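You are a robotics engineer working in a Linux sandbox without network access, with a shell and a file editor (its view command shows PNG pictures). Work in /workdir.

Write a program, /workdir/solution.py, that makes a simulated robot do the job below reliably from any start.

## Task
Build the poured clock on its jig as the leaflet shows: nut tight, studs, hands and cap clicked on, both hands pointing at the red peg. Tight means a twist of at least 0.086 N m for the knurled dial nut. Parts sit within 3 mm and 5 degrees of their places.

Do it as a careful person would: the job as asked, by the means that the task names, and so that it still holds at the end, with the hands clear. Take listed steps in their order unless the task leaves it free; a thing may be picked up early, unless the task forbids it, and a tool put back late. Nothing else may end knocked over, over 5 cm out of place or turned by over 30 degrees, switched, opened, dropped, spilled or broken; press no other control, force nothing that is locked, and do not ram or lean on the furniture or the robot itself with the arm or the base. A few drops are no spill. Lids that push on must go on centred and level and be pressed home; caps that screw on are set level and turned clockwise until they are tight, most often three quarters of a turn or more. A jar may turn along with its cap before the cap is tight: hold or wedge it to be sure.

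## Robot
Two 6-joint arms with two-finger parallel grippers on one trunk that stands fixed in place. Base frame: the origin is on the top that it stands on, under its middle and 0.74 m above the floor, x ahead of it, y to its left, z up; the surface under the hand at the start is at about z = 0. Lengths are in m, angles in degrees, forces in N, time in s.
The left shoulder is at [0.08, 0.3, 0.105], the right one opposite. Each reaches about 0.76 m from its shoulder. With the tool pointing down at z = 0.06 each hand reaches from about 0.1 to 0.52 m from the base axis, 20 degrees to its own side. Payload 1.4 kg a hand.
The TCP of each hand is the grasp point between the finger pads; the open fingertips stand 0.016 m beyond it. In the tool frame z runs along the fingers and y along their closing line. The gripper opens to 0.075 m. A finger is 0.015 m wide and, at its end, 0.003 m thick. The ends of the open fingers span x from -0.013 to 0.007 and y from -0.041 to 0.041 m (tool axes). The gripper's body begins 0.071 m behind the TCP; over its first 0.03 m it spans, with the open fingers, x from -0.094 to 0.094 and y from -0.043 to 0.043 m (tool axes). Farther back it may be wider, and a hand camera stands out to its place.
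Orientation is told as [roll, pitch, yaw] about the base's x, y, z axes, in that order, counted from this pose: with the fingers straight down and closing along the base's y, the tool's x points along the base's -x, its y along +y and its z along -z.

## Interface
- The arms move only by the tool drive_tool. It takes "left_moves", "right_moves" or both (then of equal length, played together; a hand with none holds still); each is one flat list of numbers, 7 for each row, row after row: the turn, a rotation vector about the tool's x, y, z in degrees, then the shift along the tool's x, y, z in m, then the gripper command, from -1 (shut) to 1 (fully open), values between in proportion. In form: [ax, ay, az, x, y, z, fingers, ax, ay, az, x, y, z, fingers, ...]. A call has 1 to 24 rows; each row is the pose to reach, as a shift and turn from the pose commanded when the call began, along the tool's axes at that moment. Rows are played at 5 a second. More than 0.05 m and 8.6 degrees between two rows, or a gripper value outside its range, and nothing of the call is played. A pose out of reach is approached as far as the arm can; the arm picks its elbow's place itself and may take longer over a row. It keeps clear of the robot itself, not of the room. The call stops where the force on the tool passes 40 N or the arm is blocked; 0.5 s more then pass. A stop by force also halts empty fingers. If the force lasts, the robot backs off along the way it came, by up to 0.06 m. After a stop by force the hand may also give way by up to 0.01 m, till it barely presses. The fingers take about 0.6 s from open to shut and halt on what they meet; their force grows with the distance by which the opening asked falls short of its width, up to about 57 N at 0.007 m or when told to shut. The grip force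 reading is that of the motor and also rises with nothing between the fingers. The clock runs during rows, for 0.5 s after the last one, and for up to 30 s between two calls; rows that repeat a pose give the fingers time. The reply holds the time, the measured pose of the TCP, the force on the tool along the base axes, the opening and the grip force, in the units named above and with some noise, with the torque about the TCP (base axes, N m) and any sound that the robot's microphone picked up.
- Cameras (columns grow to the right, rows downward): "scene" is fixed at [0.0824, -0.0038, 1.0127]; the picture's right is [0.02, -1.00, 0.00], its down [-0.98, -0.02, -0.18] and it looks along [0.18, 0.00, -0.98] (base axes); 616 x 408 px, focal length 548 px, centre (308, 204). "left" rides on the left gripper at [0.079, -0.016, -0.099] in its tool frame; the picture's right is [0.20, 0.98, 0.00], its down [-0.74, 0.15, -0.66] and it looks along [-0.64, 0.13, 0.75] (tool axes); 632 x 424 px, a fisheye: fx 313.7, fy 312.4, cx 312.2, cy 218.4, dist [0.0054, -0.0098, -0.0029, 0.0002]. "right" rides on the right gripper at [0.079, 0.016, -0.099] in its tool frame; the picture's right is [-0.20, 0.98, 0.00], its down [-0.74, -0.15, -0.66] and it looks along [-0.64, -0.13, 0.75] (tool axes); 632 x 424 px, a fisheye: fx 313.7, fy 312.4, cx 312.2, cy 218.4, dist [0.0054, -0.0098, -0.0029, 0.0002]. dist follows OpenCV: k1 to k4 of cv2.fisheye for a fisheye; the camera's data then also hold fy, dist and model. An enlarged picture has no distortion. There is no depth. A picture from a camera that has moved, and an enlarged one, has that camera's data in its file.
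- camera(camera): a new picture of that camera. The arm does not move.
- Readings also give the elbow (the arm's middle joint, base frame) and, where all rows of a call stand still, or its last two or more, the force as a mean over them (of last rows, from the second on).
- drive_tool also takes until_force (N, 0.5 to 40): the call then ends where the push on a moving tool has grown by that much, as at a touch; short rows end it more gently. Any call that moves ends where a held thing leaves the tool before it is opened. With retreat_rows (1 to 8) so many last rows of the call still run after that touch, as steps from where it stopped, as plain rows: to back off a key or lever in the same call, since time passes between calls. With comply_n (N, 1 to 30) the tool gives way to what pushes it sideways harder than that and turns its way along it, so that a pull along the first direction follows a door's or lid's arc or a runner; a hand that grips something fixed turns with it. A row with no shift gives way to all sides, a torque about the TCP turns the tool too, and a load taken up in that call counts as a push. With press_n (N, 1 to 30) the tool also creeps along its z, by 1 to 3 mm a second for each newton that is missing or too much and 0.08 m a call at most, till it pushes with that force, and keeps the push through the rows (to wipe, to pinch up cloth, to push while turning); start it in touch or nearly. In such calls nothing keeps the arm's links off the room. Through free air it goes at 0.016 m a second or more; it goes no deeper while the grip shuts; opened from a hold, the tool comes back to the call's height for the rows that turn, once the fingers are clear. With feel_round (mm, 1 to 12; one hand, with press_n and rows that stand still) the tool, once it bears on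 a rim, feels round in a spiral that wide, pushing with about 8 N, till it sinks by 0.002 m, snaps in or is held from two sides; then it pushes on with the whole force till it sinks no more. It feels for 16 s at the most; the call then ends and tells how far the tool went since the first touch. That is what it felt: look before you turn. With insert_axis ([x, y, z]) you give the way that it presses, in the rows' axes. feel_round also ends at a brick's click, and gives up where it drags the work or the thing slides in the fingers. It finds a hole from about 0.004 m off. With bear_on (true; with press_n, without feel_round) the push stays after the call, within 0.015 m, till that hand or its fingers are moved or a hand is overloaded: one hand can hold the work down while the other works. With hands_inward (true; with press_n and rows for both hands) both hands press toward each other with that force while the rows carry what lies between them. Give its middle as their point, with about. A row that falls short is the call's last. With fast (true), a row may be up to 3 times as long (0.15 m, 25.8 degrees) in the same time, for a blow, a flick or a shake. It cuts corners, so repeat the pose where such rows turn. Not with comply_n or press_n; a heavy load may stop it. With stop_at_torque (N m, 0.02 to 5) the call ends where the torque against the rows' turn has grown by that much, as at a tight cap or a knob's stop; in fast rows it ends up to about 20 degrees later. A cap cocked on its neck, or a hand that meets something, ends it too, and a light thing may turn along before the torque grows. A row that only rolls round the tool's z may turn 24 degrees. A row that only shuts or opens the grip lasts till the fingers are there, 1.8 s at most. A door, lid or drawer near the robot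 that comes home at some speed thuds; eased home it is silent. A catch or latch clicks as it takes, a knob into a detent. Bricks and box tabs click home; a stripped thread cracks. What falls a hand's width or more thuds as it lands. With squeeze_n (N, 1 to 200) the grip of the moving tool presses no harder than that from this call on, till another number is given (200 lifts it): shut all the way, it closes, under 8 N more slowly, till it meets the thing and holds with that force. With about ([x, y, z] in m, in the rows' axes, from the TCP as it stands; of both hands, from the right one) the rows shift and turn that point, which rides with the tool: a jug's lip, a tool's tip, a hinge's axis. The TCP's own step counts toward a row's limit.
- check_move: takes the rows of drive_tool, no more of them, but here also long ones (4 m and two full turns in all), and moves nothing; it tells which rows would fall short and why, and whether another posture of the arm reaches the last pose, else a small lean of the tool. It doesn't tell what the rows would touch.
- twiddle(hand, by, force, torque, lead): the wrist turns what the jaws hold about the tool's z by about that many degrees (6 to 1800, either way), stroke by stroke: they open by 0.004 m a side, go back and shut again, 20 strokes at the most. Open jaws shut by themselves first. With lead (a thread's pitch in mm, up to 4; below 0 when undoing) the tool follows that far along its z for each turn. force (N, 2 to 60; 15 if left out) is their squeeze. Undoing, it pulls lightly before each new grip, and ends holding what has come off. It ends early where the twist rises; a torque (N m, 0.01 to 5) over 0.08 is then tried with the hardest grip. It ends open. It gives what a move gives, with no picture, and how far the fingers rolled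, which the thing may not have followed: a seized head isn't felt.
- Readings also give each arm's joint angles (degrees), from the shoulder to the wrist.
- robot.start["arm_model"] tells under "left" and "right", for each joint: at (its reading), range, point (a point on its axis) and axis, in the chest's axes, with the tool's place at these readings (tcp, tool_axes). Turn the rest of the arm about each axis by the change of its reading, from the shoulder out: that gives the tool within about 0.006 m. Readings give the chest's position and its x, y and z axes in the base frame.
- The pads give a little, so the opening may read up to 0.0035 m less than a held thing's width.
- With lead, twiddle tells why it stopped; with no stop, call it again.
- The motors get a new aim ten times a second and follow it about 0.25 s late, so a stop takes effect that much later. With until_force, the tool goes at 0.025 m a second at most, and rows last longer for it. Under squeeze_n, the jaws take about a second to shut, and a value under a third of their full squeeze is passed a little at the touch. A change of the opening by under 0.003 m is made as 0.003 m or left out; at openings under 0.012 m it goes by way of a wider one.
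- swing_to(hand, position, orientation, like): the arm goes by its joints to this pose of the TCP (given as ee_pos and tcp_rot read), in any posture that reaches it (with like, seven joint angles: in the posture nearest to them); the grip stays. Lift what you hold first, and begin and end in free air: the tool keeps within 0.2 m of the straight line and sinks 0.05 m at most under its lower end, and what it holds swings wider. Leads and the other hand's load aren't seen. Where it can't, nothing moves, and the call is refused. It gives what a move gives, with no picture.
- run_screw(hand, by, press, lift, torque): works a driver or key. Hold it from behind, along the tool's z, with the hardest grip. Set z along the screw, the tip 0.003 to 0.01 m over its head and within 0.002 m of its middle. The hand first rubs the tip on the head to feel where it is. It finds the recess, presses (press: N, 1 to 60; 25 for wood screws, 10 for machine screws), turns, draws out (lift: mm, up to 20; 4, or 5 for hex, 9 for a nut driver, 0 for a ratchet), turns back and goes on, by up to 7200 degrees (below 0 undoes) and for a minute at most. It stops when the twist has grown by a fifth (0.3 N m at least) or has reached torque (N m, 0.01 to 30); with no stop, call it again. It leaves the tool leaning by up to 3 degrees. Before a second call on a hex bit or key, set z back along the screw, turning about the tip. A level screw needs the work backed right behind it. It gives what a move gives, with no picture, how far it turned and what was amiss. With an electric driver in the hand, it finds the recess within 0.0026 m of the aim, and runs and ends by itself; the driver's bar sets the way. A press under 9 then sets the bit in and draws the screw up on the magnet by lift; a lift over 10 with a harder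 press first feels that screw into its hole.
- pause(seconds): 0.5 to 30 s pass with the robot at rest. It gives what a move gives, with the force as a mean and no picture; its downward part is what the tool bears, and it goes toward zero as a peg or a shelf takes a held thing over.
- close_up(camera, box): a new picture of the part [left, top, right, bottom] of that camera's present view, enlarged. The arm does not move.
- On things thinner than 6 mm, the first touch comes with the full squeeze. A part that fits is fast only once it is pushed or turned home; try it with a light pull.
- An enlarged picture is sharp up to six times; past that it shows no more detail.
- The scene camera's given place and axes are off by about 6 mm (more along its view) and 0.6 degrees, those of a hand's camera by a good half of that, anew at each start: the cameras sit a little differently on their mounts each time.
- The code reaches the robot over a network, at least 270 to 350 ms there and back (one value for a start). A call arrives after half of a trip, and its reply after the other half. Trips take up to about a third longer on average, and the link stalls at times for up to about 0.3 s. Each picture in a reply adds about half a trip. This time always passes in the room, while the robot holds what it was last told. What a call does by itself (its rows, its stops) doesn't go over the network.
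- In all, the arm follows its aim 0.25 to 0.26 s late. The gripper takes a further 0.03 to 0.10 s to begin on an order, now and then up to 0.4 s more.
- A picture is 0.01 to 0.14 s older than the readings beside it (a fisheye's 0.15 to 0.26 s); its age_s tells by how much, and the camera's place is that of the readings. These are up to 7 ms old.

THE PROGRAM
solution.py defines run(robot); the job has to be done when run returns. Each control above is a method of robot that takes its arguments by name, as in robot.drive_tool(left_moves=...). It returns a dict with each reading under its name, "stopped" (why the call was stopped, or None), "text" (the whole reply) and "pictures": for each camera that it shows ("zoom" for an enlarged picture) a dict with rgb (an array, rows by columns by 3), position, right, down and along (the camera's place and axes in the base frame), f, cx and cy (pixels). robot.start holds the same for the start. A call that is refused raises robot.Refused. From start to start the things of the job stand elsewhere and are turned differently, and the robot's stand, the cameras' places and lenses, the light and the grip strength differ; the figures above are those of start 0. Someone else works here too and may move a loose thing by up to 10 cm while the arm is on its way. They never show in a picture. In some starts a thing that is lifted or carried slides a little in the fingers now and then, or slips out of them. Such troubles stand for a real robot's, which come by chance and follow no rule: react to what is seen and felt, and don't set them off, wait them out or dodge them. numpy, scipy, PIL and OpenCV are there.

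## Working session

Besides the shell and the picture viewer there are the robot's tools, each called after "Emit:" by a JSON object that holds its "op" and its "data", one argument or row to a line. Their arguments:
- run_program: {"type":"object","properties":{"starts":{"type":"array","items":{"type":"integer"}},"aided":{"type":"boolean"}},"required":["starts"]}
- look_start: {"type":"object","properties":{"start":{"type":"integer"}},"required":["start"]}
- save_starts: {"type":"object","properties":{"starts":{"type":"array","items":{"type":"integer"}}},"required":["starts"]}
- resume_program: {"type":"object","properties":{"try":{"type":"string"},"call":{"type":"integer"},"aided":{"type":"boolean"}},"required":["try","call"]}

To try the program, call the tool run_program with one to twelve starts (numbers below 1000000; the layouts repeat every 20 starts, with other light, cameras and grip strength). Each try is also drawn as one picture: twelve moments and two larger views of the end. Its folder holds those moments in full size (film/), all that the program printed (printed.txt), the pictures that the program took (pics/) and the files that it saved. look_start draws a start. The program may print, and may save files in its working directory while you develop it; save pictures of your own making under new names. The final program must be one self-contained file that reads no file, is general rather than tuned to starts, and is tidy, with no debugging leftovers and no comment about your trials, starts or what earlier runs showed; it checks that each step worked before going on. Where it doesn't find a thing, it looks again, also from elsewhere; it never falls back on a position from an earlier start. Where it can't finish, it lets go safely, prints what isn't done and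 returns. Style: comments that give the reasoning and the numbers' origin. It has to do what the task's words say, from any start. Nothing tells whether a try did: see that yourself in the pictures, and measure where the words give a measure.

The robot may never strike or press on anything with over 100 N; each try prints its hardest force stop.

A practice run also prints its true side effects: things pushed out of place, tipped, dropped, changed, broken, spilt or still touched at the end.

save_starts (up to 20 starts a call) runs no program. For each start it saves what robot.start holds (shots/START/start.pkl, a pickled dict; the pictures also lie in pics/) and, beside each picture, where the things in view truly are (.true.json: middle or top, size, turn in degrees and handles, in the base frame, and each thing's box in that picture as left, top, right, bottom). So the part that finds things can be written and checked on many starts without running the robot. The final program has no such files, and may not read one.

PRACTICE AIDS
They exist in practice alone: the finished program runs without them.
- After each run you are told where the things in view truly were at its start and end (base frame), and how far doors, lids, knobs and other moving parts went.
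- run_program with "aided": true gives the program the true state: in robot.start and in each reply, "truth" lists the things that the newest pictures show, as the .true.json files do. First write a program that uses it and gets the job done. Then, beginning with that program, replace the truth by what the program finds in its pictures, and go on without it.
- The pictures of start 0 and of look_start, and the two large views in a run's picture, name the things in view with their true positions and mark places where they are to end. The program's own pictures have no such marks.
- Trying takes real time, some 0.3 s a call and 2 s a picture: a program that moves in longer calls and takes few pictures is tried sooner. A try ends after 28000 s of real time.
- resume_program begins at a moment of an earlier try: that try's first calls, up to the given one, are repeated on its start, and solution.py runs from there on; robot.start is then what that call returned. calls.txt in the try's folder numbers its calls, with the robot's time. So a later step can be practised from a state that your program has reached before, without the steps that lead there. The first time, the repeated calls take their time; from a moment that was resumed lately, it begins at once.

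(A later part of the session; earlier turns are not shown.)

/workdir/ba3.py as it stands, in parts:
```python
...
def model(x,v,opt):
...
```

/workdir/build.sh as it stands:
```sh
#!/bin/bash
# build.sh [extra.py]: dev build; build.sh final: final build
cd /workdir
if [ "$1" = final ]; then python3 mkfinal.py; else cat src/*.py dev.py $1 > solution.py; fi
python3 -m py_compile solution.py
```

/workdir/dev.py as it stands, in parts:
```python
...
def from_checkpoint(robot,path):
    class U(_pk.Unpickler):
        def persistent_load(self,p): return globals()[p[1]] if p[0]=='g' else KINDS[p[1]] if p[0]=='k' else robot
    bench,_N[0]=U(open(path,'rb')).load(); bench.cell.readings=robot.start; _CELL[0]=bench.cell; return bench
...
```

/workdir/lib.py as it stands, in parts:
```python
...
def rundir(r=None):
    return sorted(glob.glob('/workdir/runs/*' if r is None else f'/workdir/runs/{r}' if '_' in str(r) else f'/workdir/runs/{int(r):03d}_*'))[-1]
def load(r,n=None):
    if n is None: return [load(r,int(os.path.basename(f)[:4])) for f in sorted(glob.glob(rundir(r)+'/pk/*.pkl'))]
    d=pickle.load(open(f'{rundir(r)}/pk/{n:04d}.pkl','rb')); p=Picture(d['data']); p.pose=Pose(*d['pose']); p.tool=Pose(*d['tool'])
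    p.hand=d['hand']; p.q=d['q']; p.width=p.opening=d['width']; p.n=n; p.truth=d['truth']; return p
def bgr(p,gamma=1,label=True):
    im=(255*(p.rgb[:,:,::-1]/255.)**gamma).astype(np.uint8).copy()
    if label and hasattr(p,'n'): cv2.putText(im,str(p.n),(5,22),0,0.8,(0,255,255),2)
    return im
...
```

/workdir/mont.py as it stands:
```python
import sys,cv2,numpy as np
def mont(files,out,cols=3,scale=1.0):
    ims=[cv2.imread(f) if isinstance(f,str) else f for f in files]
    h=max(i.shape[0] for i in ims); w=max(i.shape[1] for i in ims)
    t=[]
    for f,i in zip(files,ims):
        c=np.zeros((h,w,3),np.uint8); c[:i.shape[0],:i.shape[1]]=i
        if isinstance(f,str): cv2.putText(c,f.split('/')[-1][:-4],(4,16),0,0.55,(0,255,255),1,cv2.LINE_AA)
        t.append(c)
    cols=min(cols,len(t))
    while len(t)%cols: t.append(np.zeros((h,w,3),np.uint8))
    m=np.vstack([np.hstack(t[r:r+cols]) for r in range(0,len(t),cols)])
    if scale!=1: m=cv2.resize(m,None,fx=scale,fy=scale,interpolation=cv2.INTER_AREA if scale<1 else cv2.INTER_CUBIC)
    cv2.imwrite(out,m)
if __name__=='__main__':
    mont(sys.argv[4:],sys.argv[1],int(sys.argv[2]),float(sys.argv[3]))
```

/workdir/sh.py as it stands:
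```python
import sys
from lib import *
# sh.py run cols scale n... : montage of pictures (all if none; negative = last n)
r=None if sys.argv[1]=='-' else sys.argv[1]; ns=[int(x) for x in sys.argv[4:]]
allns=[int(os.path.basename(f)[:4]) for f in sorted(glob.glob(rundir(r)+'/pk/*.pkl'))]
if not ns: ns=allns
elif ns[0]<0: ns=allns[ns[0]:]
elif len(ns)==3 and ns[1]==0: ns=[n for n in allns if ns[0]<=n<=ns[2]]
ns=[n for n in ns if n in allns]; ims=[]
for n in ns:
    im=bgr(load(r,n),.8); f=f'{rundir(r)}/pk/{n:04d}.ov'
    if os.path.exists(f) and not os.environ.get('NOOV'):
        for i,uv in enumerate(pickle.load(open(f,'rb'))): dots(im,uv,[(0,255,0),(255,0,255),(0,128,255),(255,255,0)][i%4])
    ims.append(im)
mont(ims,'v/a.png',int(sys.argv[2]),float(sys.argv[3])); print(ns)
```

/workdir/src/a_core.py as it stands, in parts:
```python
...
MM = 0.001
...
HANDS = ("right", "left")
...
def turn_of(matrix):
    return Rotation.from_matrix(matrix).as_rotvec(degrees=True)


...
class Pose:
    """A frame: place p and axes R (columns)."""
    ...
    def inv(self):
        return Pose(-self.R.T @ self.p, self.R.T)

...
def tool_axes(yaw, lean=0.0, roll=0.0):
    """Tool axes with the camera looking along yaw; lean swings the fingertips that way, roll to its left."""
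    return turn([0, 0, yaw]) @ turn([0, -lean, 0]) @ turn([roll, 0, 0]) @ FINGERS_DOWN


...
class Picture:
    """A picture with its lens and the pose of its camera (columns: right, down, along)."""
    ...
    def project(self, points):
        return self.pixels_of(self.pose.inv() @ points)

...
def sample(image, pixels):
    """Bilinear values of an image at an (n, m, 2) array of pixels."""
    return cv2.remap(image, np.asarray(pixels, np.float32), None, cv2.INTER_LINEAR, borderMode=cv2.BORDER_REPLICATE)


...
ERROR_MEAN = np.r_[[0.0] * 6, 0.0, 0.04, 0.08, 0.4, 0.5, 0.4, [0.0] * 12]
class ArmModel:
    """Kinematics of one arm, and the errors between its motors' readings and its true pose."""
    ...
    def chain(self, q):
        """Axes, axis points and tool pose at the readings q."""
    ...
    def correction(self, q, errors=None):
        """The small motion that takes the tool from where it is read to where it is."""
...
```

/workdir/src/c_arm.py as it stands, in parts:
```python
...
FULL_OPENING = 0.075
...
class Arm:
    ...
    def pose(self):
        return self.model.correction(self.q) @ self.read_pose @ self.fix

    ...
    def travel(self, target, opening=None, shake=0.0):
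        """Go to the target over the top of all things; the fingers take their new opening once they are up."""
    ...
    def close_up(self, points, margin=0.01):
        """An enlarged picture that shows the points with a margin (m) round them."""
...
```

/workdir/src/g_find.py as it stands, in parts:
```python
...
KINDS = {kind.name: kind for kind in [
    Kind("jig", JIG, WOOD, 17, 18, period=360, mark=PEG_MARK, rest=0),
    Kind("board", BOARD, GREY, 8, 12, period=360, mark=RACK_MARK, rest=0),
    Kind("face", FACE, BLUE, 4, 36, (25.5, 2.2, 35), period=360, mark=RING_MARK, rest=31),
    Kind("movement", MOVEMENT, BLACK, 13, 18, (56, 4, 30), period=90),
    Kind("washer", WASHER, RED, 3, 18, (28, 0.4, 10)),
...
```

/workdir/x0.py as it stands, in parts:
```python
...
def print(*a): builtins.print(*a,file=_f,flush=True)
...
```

```bash
cd /workdir && cat > t19.py <<'E'
from lib import *
import lib,sys,re,io
np.set_printoptions(precision=2,suppress=True)
class U(pickle.Unpickler):
    def find_class(s,m,n): return getattr(lib,n) if hasattr(lib,n) and 'numpy' not in m else super().find_class(m,n)
    def persistent_load(s,p): return getattr(lib,p[1]) if p[0]=='g' else KINDS[p[1]] if p[0]=='k' else None
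def ck(r,i): return U(open(f'/workdir/runs/{r}/ck{i}.pkl','rb')).load()[0]
if __name__=='__main__':
  for r in sys.argv[1:]:
    b=ck(r,0)
    for h in HANDS:
        arm=b.cell.arms[h]; rows=[]
        for f in sorted(glob.glob(f'runs/{r}/pk/*.pkl')):
            d=pickle.load(open(f,'rb')); n=int(f[-8:-4])
            if d['hand']!=h: continue
            p=Picture(d['data']); tool=Pose(*d['tool'])
            if n<=72: read=ArmModel.correction(arm.model,d['q'],ERROR_MEAN).inv()@tool if n<=68 else None
            else: read=arm.model.correction(d['q']).inv()@tool@arm.fix.inv()
            if read is None: continue
            rows.append((read,p.given,arm.model.chain(d['q'])[2]))
        for name,k in (('read',0),('chain',2)):
            A=np.vstack([np.c_[x[k].R,np.eye(3)] for x in rows]); y=np.concatenate([x[1].p-x[k].p for x in rows])
            s=np.linalg.lstsq(A,y,rcond=None)[0]; res=(A@s-y).reshape(-1,3)
            rv=np.array([turn_of(x[k].R.T@x[1].R) for x in rows])
            print(r,h,name,len(rows),'mount',s[:3]*1e3,'d',s[3:]*1e3,'res',res.std(0)*1e3,'rot sd',rv.std(0))
E
python3 t19.py 027_start2 027_start3 026_start6
```

```text
027_start2 right read 109 mount [ 78.97  16.4  -99.48] d [ 1.19 -0.   -1.09] res [0.15 0.17 0.17] rot sd [0.06 0.06 0.04]
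027_start2 right chain 109 mount [ 78.93  16.38 -99.57] d [ 1.28  0.09 -1.41] res [0.17 0.2  0.2 ] rot sd [0.08 0.06 0.05]
027_start2 left read 34 mount [ 79.01 -16.35 -99.32] d [-0.13  0.64  0.48] res [0.14 0.17 0.16] rot sd [0.05 0.05 0.04]
027_start2 left chain 34 mount [ 78.91 -16.35 -99.49] d [-0.03  0.76  0.11] res [0.18 0.21 0.16] rot sd [0.07 0.05 0.05]
027_start3 right read 149 mount [ 78.98  16.4  -99.41] d [ 0.43 -0.89 -0.85] res [0.17 0.17 0.17] rot sd [0.06 0.05 0.04]
027_start3 right chain 149 mount [ 78.97  16.42 -99.42] d [ 0.3  -0.94 -0.92] res [0.18 0.16 0.2 ] rot sd [0.07 0.05 0.05]
027_start3 left read 73 mount [ 78.97 -16.4  -99.49] d [0.42 0.36 0.25] res [0.19 0.15 0.18] rot sd [0.06 0.06 0.04]
027_start3 left chain 73 mount [ 78.97 -16.4  -99.34] d [0.32 0.34 0.32] res [0.2  0.16 0.2 ] rot sd [0.07 0.07 0.06]
026_start6 right read 87 mount [ 79.    16.36 -99.23] d [ 0.77  0.8  -0.76] res [0.19 0.17 0.17] rot sd [0.04 0.04 0.03]
026_start6 right chain 87 mount [ 78.98  16.4  -99.13] d [ 0.9   0.75 -0.66] res [0.21 0.17 0.18] rot sd [0.05 0.05 0.05]
026_start6 left read 21 mount [ 79.02 -16.47 -99.36] d [-0.52  0.35  0.41] res [0.13 0.15 0.16] rot sd [0.04 0.03 0.02]
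026_start6 left chain 21 mount [ 79.01 -16.45 -99.29] d [-0.43  0.3   0.52] res [0.17 0.16 0.18] rot sd [0.04 0.05 0.04]
```

```bash
cd /workdir; f(){ grep -E "^($2) " runs/$1/calls.log | sed -E 's/drive_tool \{[^}]*\} . rows=//; s/last=\[[^]]*\]//; s/ t=.*stopped=None//; s/T=\[[^]]*\]//' | tr -s ' ' | cut -c1-130; }; f 027_start2 "329|33[0-9]|34[0-4]"; echo; f 027_start2 "44[0-9]";  echo; f 027_start2 "46[89]|47[0-9]|48[01]"; python3 sh.py 027_start2 3 0.5 321 323 327 348 434 438
```

```text
329 15 -> p=[328. -90.8 63.7] z=[ 8.3 8. -56.1] F=[1.3 1.8 6. ] w=12.5 gf=40.0 
330 1 -> p=[327.5 -90. 63.4] z=[ 8.3 8. -56.1] F=[1.2 0.1 8.3] w=12.5 gf=40.1 
331 1 -> p=[327.4 -90. 63.2] z=[ 8.3 8. -56.1] F=[ 2.2 1. 11.1] w=12.5 gf=40.2 
332 1 -> p=[327.2 -90. 63. ] z=[ 8.4 8. -56.1] F=[ 2. 0.5 14.1] w=12.5 gf=39.5 
333 1 -> p=[327. -90.2 62.5] z=[ 8.5 8.1 -56.1] F=[ 0.5 -0.2 17.8] w=12.5 gf=39.9 
334 1 -> p=[326.8 -90.4 62.2] z=[ 8.6 8.2 -56. ] F=[-0.4 0. 20.3] w=12.5 gf=39.4 
335 1 -> p=[326.8 -90.4 61.9] z=[ 8.6 8.2 -56. ] F=[-0.7 -1.7 22.4] w=12.5 gf=39.6 
336 1 -> p=[327.3 -90.8 61.5] z=[ 8.6 8.2 -56. ] F=[-0.4 -0.6 24.5] w=12.5 gf=39.5 
337 1 -> p=[326.3 -90.5 60.3] z=[ 8.5 8.2 -56.1] F=[-1.8 -1.4 25.4] w=12.5 gf=39.7 
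338 1 -> p=[326.1 -91. 59.3] z=[ 8.5 8.1 -56.1] F=[-1.7 -1.9 25. ] w=12.5 gf=39.4 
339 1 -> p=[326.1 -91.8 57.5] z=[ 8.3 8. -56.1] F=[-1.6 -1.5 26. ] w=12.5 gf=39.4 
340 1 -> p=[326.7 -91.3 55.8] z=[ 8.4 8.2 -56.1] F=[-1.6 -0.9 27. ] w=12.5 gf=40.0 
341 1 -> p=[329.4 -88.9 58.8] z=[ 9.3 8.9 -55.8] F=[ 1.7 0.8 13.3] w=12.5 gf=40.1 
342 1 -> p=[329.2 -88.7 58.5] z=[ 9.3 8.8 -55.9] F=[-0.1 0.1 14.1] w=12.5 gf=39.4 
343 1 -> p=[329.1 -88.6 58.2] z=[ 9.4 8.9 -55.8] F=[-0.1 0.3 18.9] w=12.5 gf=39.6 
344 1 -> p=[328.4 -88.5 70.9] z=[ 9. 8.7 -55.9] F=[ 0.2 -1.1 -2.2] w=12.5 gf=40.1 

440 15 -> p=[328.8 -88.6 62.4] z=[ 15.3 13.6 -53.5] F=[-1.9 -0.7 1.7] w=12.5 gf=40.5 
441 1 -> p=[328.7 -88.5 62. ] z=[ 15.3 13.6 -53.5] F=[-0.4 -0.2 6.3] w=12.5 gf=40.6 
442 1 -> p=[328.5 -88.3 61.5] z=[ 15.3 13.6 -53.5] F=[ 0.8 -0.5 10. ] w=12.5 gf=41.1 
443 1 -> p=[328.6 -88.4 61.1] z=[ 15.3 13.6 -53.5] F=[-1. -0.4 12.1] w=12.5 gf=40.3 
444 1 -> p=[327.8 -88.5 59.7] z=[ 15.3 13.6 -53.5] F=[-1.2 -0.4 15.1] w=12.5 gf=40.0 ['heard: snap']
445 1 -> p=[328. -88.6 60.8] z=[ 15.4 13.7 -53.5] F=[0.9 1.2 4. ] w=12.5 gf=40.5 
446 4 -> p=[327.8 -88.7 60.7] z=[ 15.4 13.7 -53.4] F=[0.7 0.5 2.2] w=22.4 gf=0.1 
447 4 -> p=[328.4 -88.1 81.9] z=[ 15.6 13.7 -53.4] F=[-3.5 -1.9 -2.1] w=22.4 gf=0.1 
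448 close_up {'camera': 'right', 'box': [258, 107, 348, 197]} 
449 check_move {} r rows=8 -> p=[328.4 -88.1 81.9] z=[ 15.6 13.7 -53.4] F=[-3.5 -1.9 -2.1] w=22.4 gf=0.1 ['every row is in reach']

468 close_up {'camera': 'right', 'box': [259, 135, 349, 225]} 
469 15 -> p=[386. -24.1 70. ] z=[ 8.8 10.7 -55.6] F=[0.6 0.8 0.7] w=12.5 gf=40.5 
470 15 -> p=[385. -24.1 64.4] z=[ 8.7 10.7 -55.6] F=[0.6 1.2 4.7] w=12.5 gf=40.6 
471 1 -> p=[384.6 -24. 64.1] z=[ 8.9 10.9 -55.5] F=[2.8 2.6 8. ] w=12.5 gf=40.5 
472 1 -> p=[384.7 -24.3 64. ] z=[ 8.9 10.9 -55.5] F=[ 3.2 2.6 10. ] w=12.5 gf=40.6 
473 1 -> p=[384.5 -24.1 63.7] z=[ 9.1 11. -55.5] F=[ 3.3 0.9 12.4] w=12.5 gf=40.7 
474 1 -> p=[384.3 -23.8 63.1] z=[ 9. 10.9 -55.5] F=[-0.1 -0.9 11.1] w=12.5 gf=40.9 
475 1 -> p=[384.2 -23.8 62.8] z=[ 9.1 11.1 -55.5] F=[-0.2 -1.9 15.2] w=12.5 gf=40.7 
476 1 -> p=[384. -23.9 62.5] z=[ 9.1 11.1 -55.5] F=[-1.8 -3.4 16.9] w=12.5 gf=40.8 
477 1 -> p=[384.1 -24.2 62.4] z=[ 9.2 11.1 -55.4] F=[ 0. -0.8 18.2] w=12.5 gf=40.6 
478 1 -> p=[383.9 -23.9 62.2] z=[ 9.2 11.2 -55.4] F=[-2.2 -2.9 18.9] w=12.5 gf=40.5 
479 1 -> p=[384.2 -24. 61.4] z=[ 9.4 11.3 -55.4] F=[-0.9 -1.1 23.3] w=12.5 gf=40.1 
480 1 -> p=[384.2 -23.7 60.9] z=[ 9.3 11.3 -55.4] F=[-1.3 -2.2 23.8] w=12.5 gf=40.1 
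481 1 -> p=[385.5 -22.9 57.2] z=[ 9.6 11.3 -55.3] F=[-0.2 -1. 18.9] w=12.5 gf=41.3 ['heard: snap']
[321, 323, 327, 434, 438]
```

View /workdir/v/a.png

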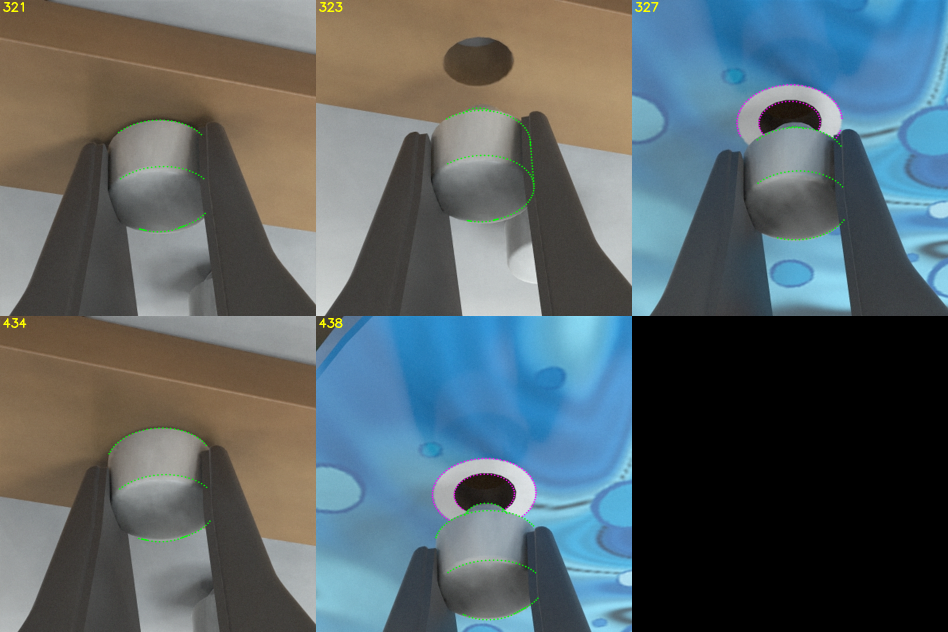

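```bash
cd /workdir && grep -h pressed runs/02[67]*/dbg.txt | awk '{printf "%s ", $3}'; echo; grep -h pressed runs/02[67]*/dbg.txt | sed -E 's/.*pressed [0-9.]+ \[([^]]*)\].*/\1/' | awk '{printf "%s ", $3}'; echo; grep -h "spot washer.* 34\. " runs/02[67]*/dbg.txt | tr -s ' '; f(){ grep -E "^($2) " runs/$1/calls.log | sed -E 's/drive_tool \{[^}]*\} . rows=//; s/last=\[[^]]*\]//; s/ t=.*stopped=None//; s/T=\[[^]]*\]//' | tr -s ' ' | cut -c1-200; }; f 027_start3 "57[5-9]|580|822|823"; python3 sh.py 026_start6 1 0.55 128; cp v/a.png v/b1.png;  python3 sh.py 027_start3 2 0.55 572 578; cp v/a.png v/b2.png; python3 -c "
import cv2,numpy as np,glob
f=sorted(glob.glob('/workdir/runs/027_start3/film/*'));print([x.split('/')[-1] for x in f])
a=cv2.imread('/workdir/runs/027_start3/film.png')[600:]
b=np.hstack([cv2.imread('v/b1.png'),cv2.imread('v/b2.png')]); b=cv2.resize(b,(a.shape[1],b.shape[0]*a.shape[1]//b.shape[1])); cv2.imwrite('v/a.png',np.vstack([b,a]))"
```

```text
11.50 10.00 8.50 7.00 10.00 8.50 4.00 10.00 10.00 7.00 8.50 7.00 8.50 5.50 8.50 20.50 7.00 17.50 10.00 10.00 8.50 5.50 10.00 10.00 8.50 11.50 8.50 8.50 
16.7 15.5 14.1 13.5 16.7 13. 7.9 14.1 13.6 12.1 15.6 12.7 15.4 5.6 15.3 18.9 15.1 18.9 13.8 15.6 13.9 10.2 11.7 14.6 13. 15.3 12.6 12.5 
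[128] spot washer 0.90 [315. -2.6 34. ] 0.00 [ 3. -0.2 0. ]
[224] spot washer 0.81 [311.4 -0.9 34. ] 0.00 [-0.8 1.3 0. ]
[233] spot washer 0.07 [312. -52.8 34. ] 0.00 [-0.3 -1.5 0. ]
[125] spot washer 0.89 [328.8 -28.1 34. ] 0.00 [ 1.5 -0.4 0. ]
[202] spot washer 0.83 [314.3 -2.7 34. ] 0.00 [ 0.9 -1.2 0. ]
575 3 -> p=[ 317.9 -419.6 102.1] z=[ 6.9 -4.3 -56.7] F=[ 0.5 0.7 -3.3] w=49.8 gf=0.1 
576 24 -> p=[ 319.9 -410.9 35.3] z=[ 0. -33.4 -46.6] F=[ 1.8 0.8 -0.4] w=25.8 gf=0.1 
577 13 -> p=[ 318.2 -409.9 35.8] z=[ 0.2 -33.4 -46.6] F=[ 2.1 0. -0.8] w=25.8 gf=0.2 
578 close_up {'camera': 'right', 'box': [264, 142, 354, 232]} 
579 15 -> p=[ 317.1 -408.2 32.4] z=[ 0.5 -33.6 -46.4] F=[ 2.3 0.1 -0.2] w=25.8 gf=0.0 
580 15 -> p=[ 316.6 -409. 32.9] z=[ 0.7 -34.6 -45.7] F=[0.5 0.6 6.1] w=25.6 gf=0.1 t=1572.3 wall=1.1 stopped=stopped in row 10 (right hand): the force on the tool passed its limit at 42 N (the reading
822 15 -> p=[ 318.3 -411.9 33.5] z=[ 0.8 -33.6 -46.4] F=[-0.7 1.3 -0.4] w=24.1 gf=0.0 ['stops so far: 3, the hardest at 42 N']
823 15 -> p=[ 317.8 -411.5 36.3] z=[ 0.8 -35.5 -45. ] F=[-0.5 1.3 6.3] w=23.9 gf=0.2 t=2276.3 wall=1.1 stopped=stopped in row 10 (right hand): the force on the tool passed its limit at 41 N (the readi
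[128]
[572, 578]
['00_0s.png', '01_53s.png', '02_106s.png', '03_178s.png', '04_315s.png', '05_497s.png', '06_811s.png', '07_1008s.png', '08_1254s.png', '09_1554s.png', '10_1914s.png', '11_2276s.png']
```

View /workdir/v/a.png

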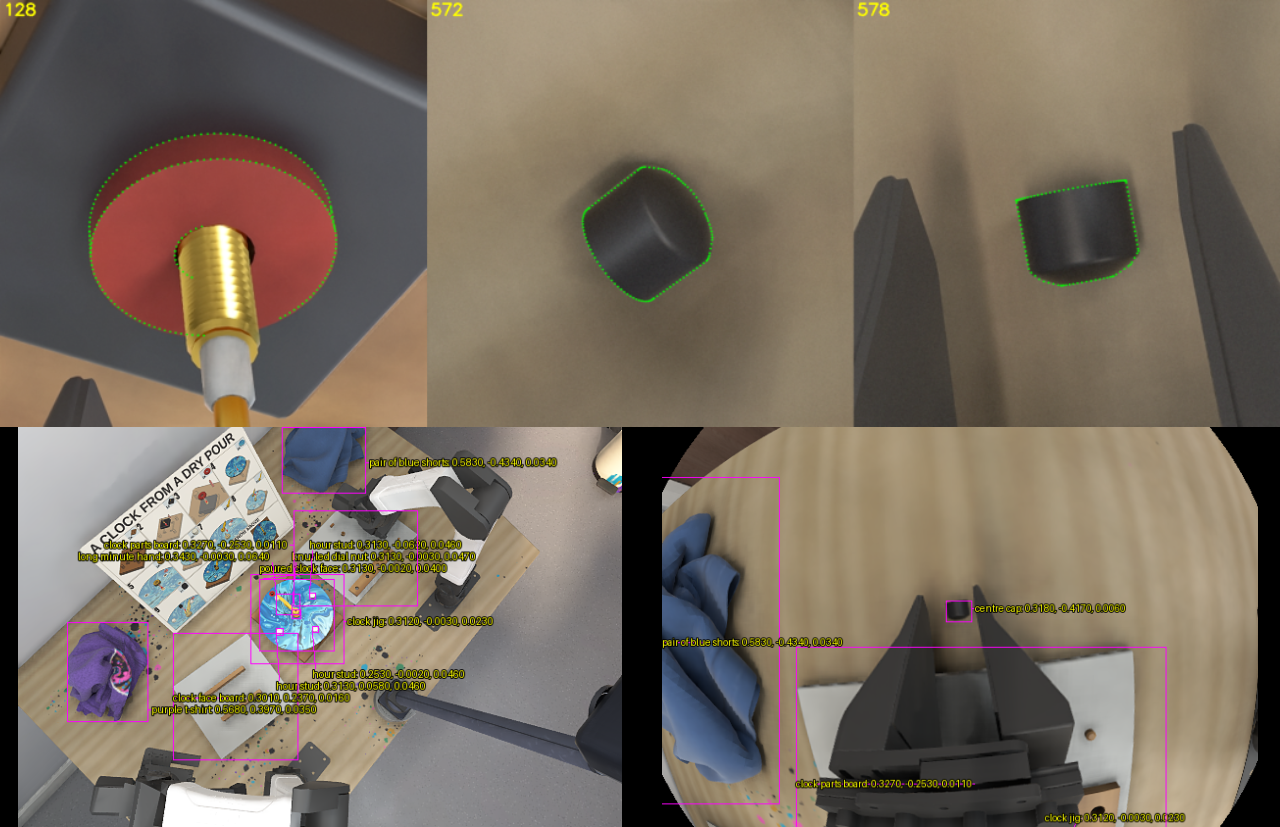

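```bash
cd /workdir && cat > x1.py <<'E'
def run(robot):
    b=from_checkpoint(robot,'/workdir/runs/026_start6/ck0.pkl'); R,L=b.cell.arms['right'],b.cell.arms['left']
    L.travel(Pose([.28,.20,.14],tool_axes(-90,48)),FULL_OPENING)
    for yaw,op in ((0,.024),(90,.024),(-90,.075)):
        R.travel(Pose([.30,-.10,.10],tool_axes(yaw,0)),op,shake=.3)
        p=L.close_up([R.pose@[0,0,-.09]],.13)
        _pk.dump((R.pose.p,R.pose.R,op),open(f'pk/{p.n:04d}.oth','wb'))
E
./build.sh x1.py
```

```text
(no output)
```

Emit:
{"op": "resume_program", "data": {
  "try": "026_start6",
  "call": 72
}}

```text
start 6: the program crashed; ended at 262 s after 11 calls; force stops 0; side effects: none; picture: runs/028_start6/film.png
truly, at the start (base frame, m): clock jig middle [0.312, -0.003, 0.023], turned -90.0 degrees; clock movement middle [0.369, -0.418, 0.027], turned -15.0 degrees; rubber washer middle [0.307, -0.253, 0.018], turned -90.0 degrees; poured clock face middle [0.308, 0.227, 0.034], turned -99.0 degrees; knurled dial nut middle [0.252, -0.338, 0.013], turned -90.0 degrees; hour stud middle [0.247, -0.158, 0.02], turned -90.0 degrees; hour stud middle [0.247, -0.2, 0.02], turned -90.0 degrees; hour stud middle [0.247, -0.242, 0.02], turned -90.0 degrees; hour stud middle [0.247, -0.284, 0.02], turned -90.0 degrees; short hour hand middle [0.391, -0.253, 0.02], turned -90.0 degrees; long minute hand middle [0.377, -0.308, 0.02], turned -90.0 degrees; centre cap middle [0.291, -0.302, 0.014], turned 52.0 degrees; clock parts board middle [0.327, -0.253, 0.011], turned -90.0 degrees; clock face board middle [0.308, 0.227, 0.016], turned -99.0 degrees; purple t-shirt middle [0.568, 0.397, 0.035], its own corners (two of the hem, then the upper outer ends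) [[0.649, 0.392, 0.002], [0.573, 0.374, 0.001], [0.552, 0.495, 0.001], [0.629, 0.324, 0.003]], the middle of its top edge [0.476, 0.45, 0.002], 17% lying open; pair of blue shorts middle [0.583, -0.434, 0.034], its own corners (two of the hem, then the upper outer ends) [[0.629, -0.444, 0.001], [0.62, -0.315, 0.001], [0.516, -0.316, 0.006], [0.49, -0.464, 0.002]], the middle of its top edge [0.563, -0.358, 0.001], 18% lying open
truly, at the end (base frame, m): clock jig middle [0.312, -0.003, 0.023], turned -90.0 degrees; clock movement middle [0.369, -0.418, 0.027], turned -15.0 degrees; rubber washer middle [0.307, -0.253, 0.018], turned -90.0 degrees; poured clock face middle [0.308, 0.227, 0.034], turned -99.0 degrees; knurled dial nut middle [0.252, -0.338, 0.013], turned -90.0 degrees; hour stud middle [0.247, -0.158, 0.02], turned -90.0 degrees; hour stud middle [0.247, -0.2, 0.02], turned -90.0 degrees; hour stud middle [0.247, -0.242, 0.02], turned -90.0 degrees; hour stud middle [0.247, -0.284, 0.02], turned -90.0 degrees; short hour hand middle [0.391, -0.253, 0.02], turned -90.0 degrees; long minute hand middle [0.377, -0.308, 0.02], turned -90.0 degrees; centre cap middle [0.291, -0.302, 0.014], turned 52.0 degrees; clock face board middle [0.308, 0.227, 0.016], turned -99.0 degrees; clock parts board middle [0.327, -0.253, 0.011], turned -90.0 degrees; clock leaflet middle [0.566, 0.002, 0.133], turned -85.0 degrees; purple t-shirt middle [0.568, 0.397, 0.035], its own corners (two of the hem, then the upper outer ends) [[0.649, 0.392, 0.002], [0.573, 0.374, 0.001], [0.552, 0.495, 0.001], [0.629, 0.324, 0.003]], the middle of its top edge [0.476, 0.45, 0.002], 17% lying open
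Traceback (most recent call last):
  File "solution.py", line 1838, in run
    R.travel(Pose([.30,-.10,.10],tool_axes(yaw,0)),op,shake=.3)
    ~~~~~~~~^^^^^^^^^^^^^^^^^^^^^^^^^^^^^^^^^^^^^^^^^^^^^^^^^^^
  File "solution.py", line 549, in travel
    raise Trouble(f"the {self.hand} arm does not get to its place")
<run_path>.Trouble: the right arm does not get to its place
```

```bash
cd /workdir && cat > t20.py <<'E'
from lib import *
ims=[]
for f in sorted(glob.glob(rundir(None)+'/pk/*.oth')):
    p=load(None,int(f[-8:-4])); a,b,op=pickle.load(open(f,'rb')); T=Pose(a,b)
    c=T.inv()@p.pose.p; k=0 if abs(c[1])>abs(c[0]) else 1
    u,v=np.meshgrid(np.arange(-140,140,.5),np.arange(-220,30,.5)); P=np.zeros(u.shape+(3,)); P[...,k]=u; P[...,2]=v
    if k==1: P[...,0]=-20
    im=sample(bgr(p,.6),p.project(T@(P*MM))).copy()
    for g in range(0,560,40): im[:,g]=im[:,g]//2+(0,100,100)
    for g in range(0,500,40): im[g]=im[g]//2+(0,100,100); cv2.putText(im,str(g//2-220),(0,g+12),0,.4,(0,0,255))
    for g in range(0,560,40): cv2.putText(im,str(g//2-140),(g,495),0,.4,(0,0,255))
    print(k,c*1000); ims.append(im)
cv2.imwrite('v/a.png',np.hstack(ims))
E
python3 t20.py
```

```text
0 [ 35.07 430.09 -46.68]
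1 [-429.92   34.52  -46.47]
```

View /workdir/v/a.png

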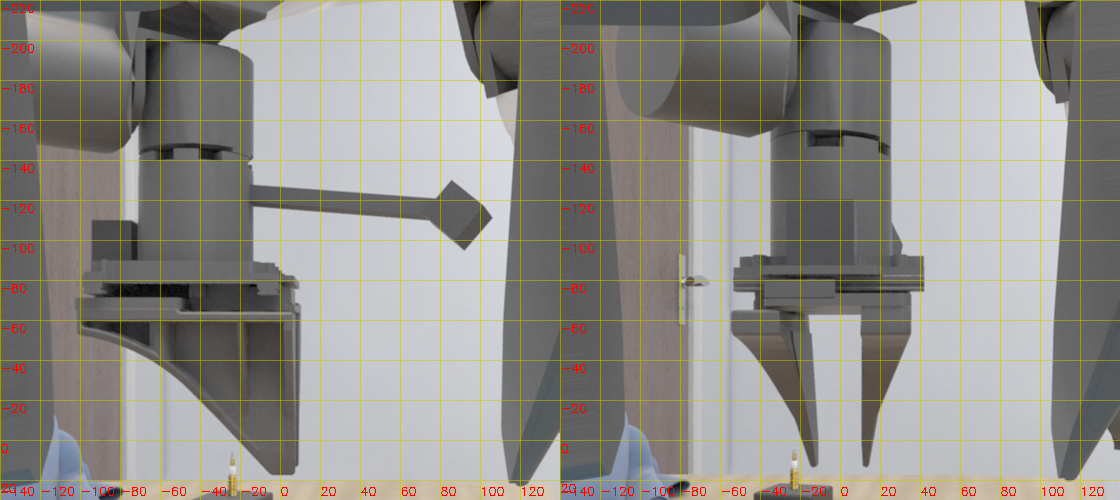

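```bash
cd /workdir
grep -E "seen movement|spot movement|plan movement|hold movement|^\[1[0-9][0-9]\] (miss|width|sink|line)" runs/027_start3/dbg.txt | tr -s ' ' | cut -c1-140 | head -24; python3 sh.py 027_start3 3 0.55 75 0 165
```

```text
[72] seen movement 1.17 [ 256.3 -406.3 0. ] 81.10 0.00
[75] spot movement 0.14 [ 263.6 -410.9 0. ] 0.00 [ 7.3 -4.6 0. ]
[144] seen movement 1.31 [ 185.3 -450.4 0. ] 52.17 0.00
[147] spot movement 0.91 [ 186.3 -450.6 0. ] 0.00 [ 0.9 -0.3 0. ]
[149] plan movement 0.59 (184,-449,21 y-38 l16) 68.00 (313,-5,39 y90 l16)
[152] spot movement 0.85 [ 186.3 -450.5 -0. ] 0.00 [ 0. 0.2 -0. ]
[154] miss [ 0. -0.3 -0.2]
[155] width 55.20
[156] spot movement 0.78 [ 186. -450.7 0. ] 0.00 [-0.2 -0.2 0. ]
[158] hold movement 0.80 [-0.1 0.2 0. ] [ 0.2 -0.3 0.2] or 0.80 [-0.1 0.2 0. ] [ 0.2 -0.3 0.2]
[161] hold movement 0.66 [ 0. -1.7 -0.2] [ 0.6 -0.1 -0. ] or 0.66 [-0. -1.9 -0.1] [ 0.5 -0.1 -0.1]
[161] line up 0.70 [311.6 -1.8 18. ] [ -0.8 3. -12.5] [-0.3 -0.1 -0.4]
[163] hold movement 0.67 [ 0. -0.2 0.1] [-0. 0. -0.] or 0.67 [ 0. -0.2 0.1] [-0. 0. -0.]
[163] line up 0.70 [312.2 -2.3 18. ] [ 0.5 0.2 -11.7] [-0. -0.1 -0.2]
[165] sink 4.00 [0.2 1.7 1. ] [-3. -3.4 -1.1]
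[166] sink -0.50 [0.7 0.7 0.9] [-1.4 -1.9 -0.4]
[170] spot movement 0.81 [312.8 -1.2 18. ] 0.00 [0.6 1.1 0. ]
[181] miss [-1. -0.7 -0. ]
[182] width 26.20
[188] line up 0.87 [313.3 -1.4 34. ] [ 1.8 0.3 -44.3] [ 0.4 -0.1 -0. ]
[190] line up 0.87 [313.4 -1.9 34. ] [ 0.2 -1.5 -42. ] [-0. -0.3 0. ]
[192] line up 0.87 [313.8 -2.3 34. ] [ 0.8 -0.7 -41.7] [-0.1 0. 0.2]
[194] sink 21.00 [-0.8 -0.3 0.5] [0.8 0.4 1.5]
[195] line up 0.79 [313.4 -1.4 34. ] [ 0.2 1. -21.7] [ 0.3 -0.2 0.1]
[75, 77, 79, 82, 84, 87, 90, 92, 95, 97, 99, 102, 105, 108, 112, 114, 117, 119, 122, 125, 127, 130, 132, 134, 137, 140, 143, 147, 152, 156, 158, 161, 163]
```

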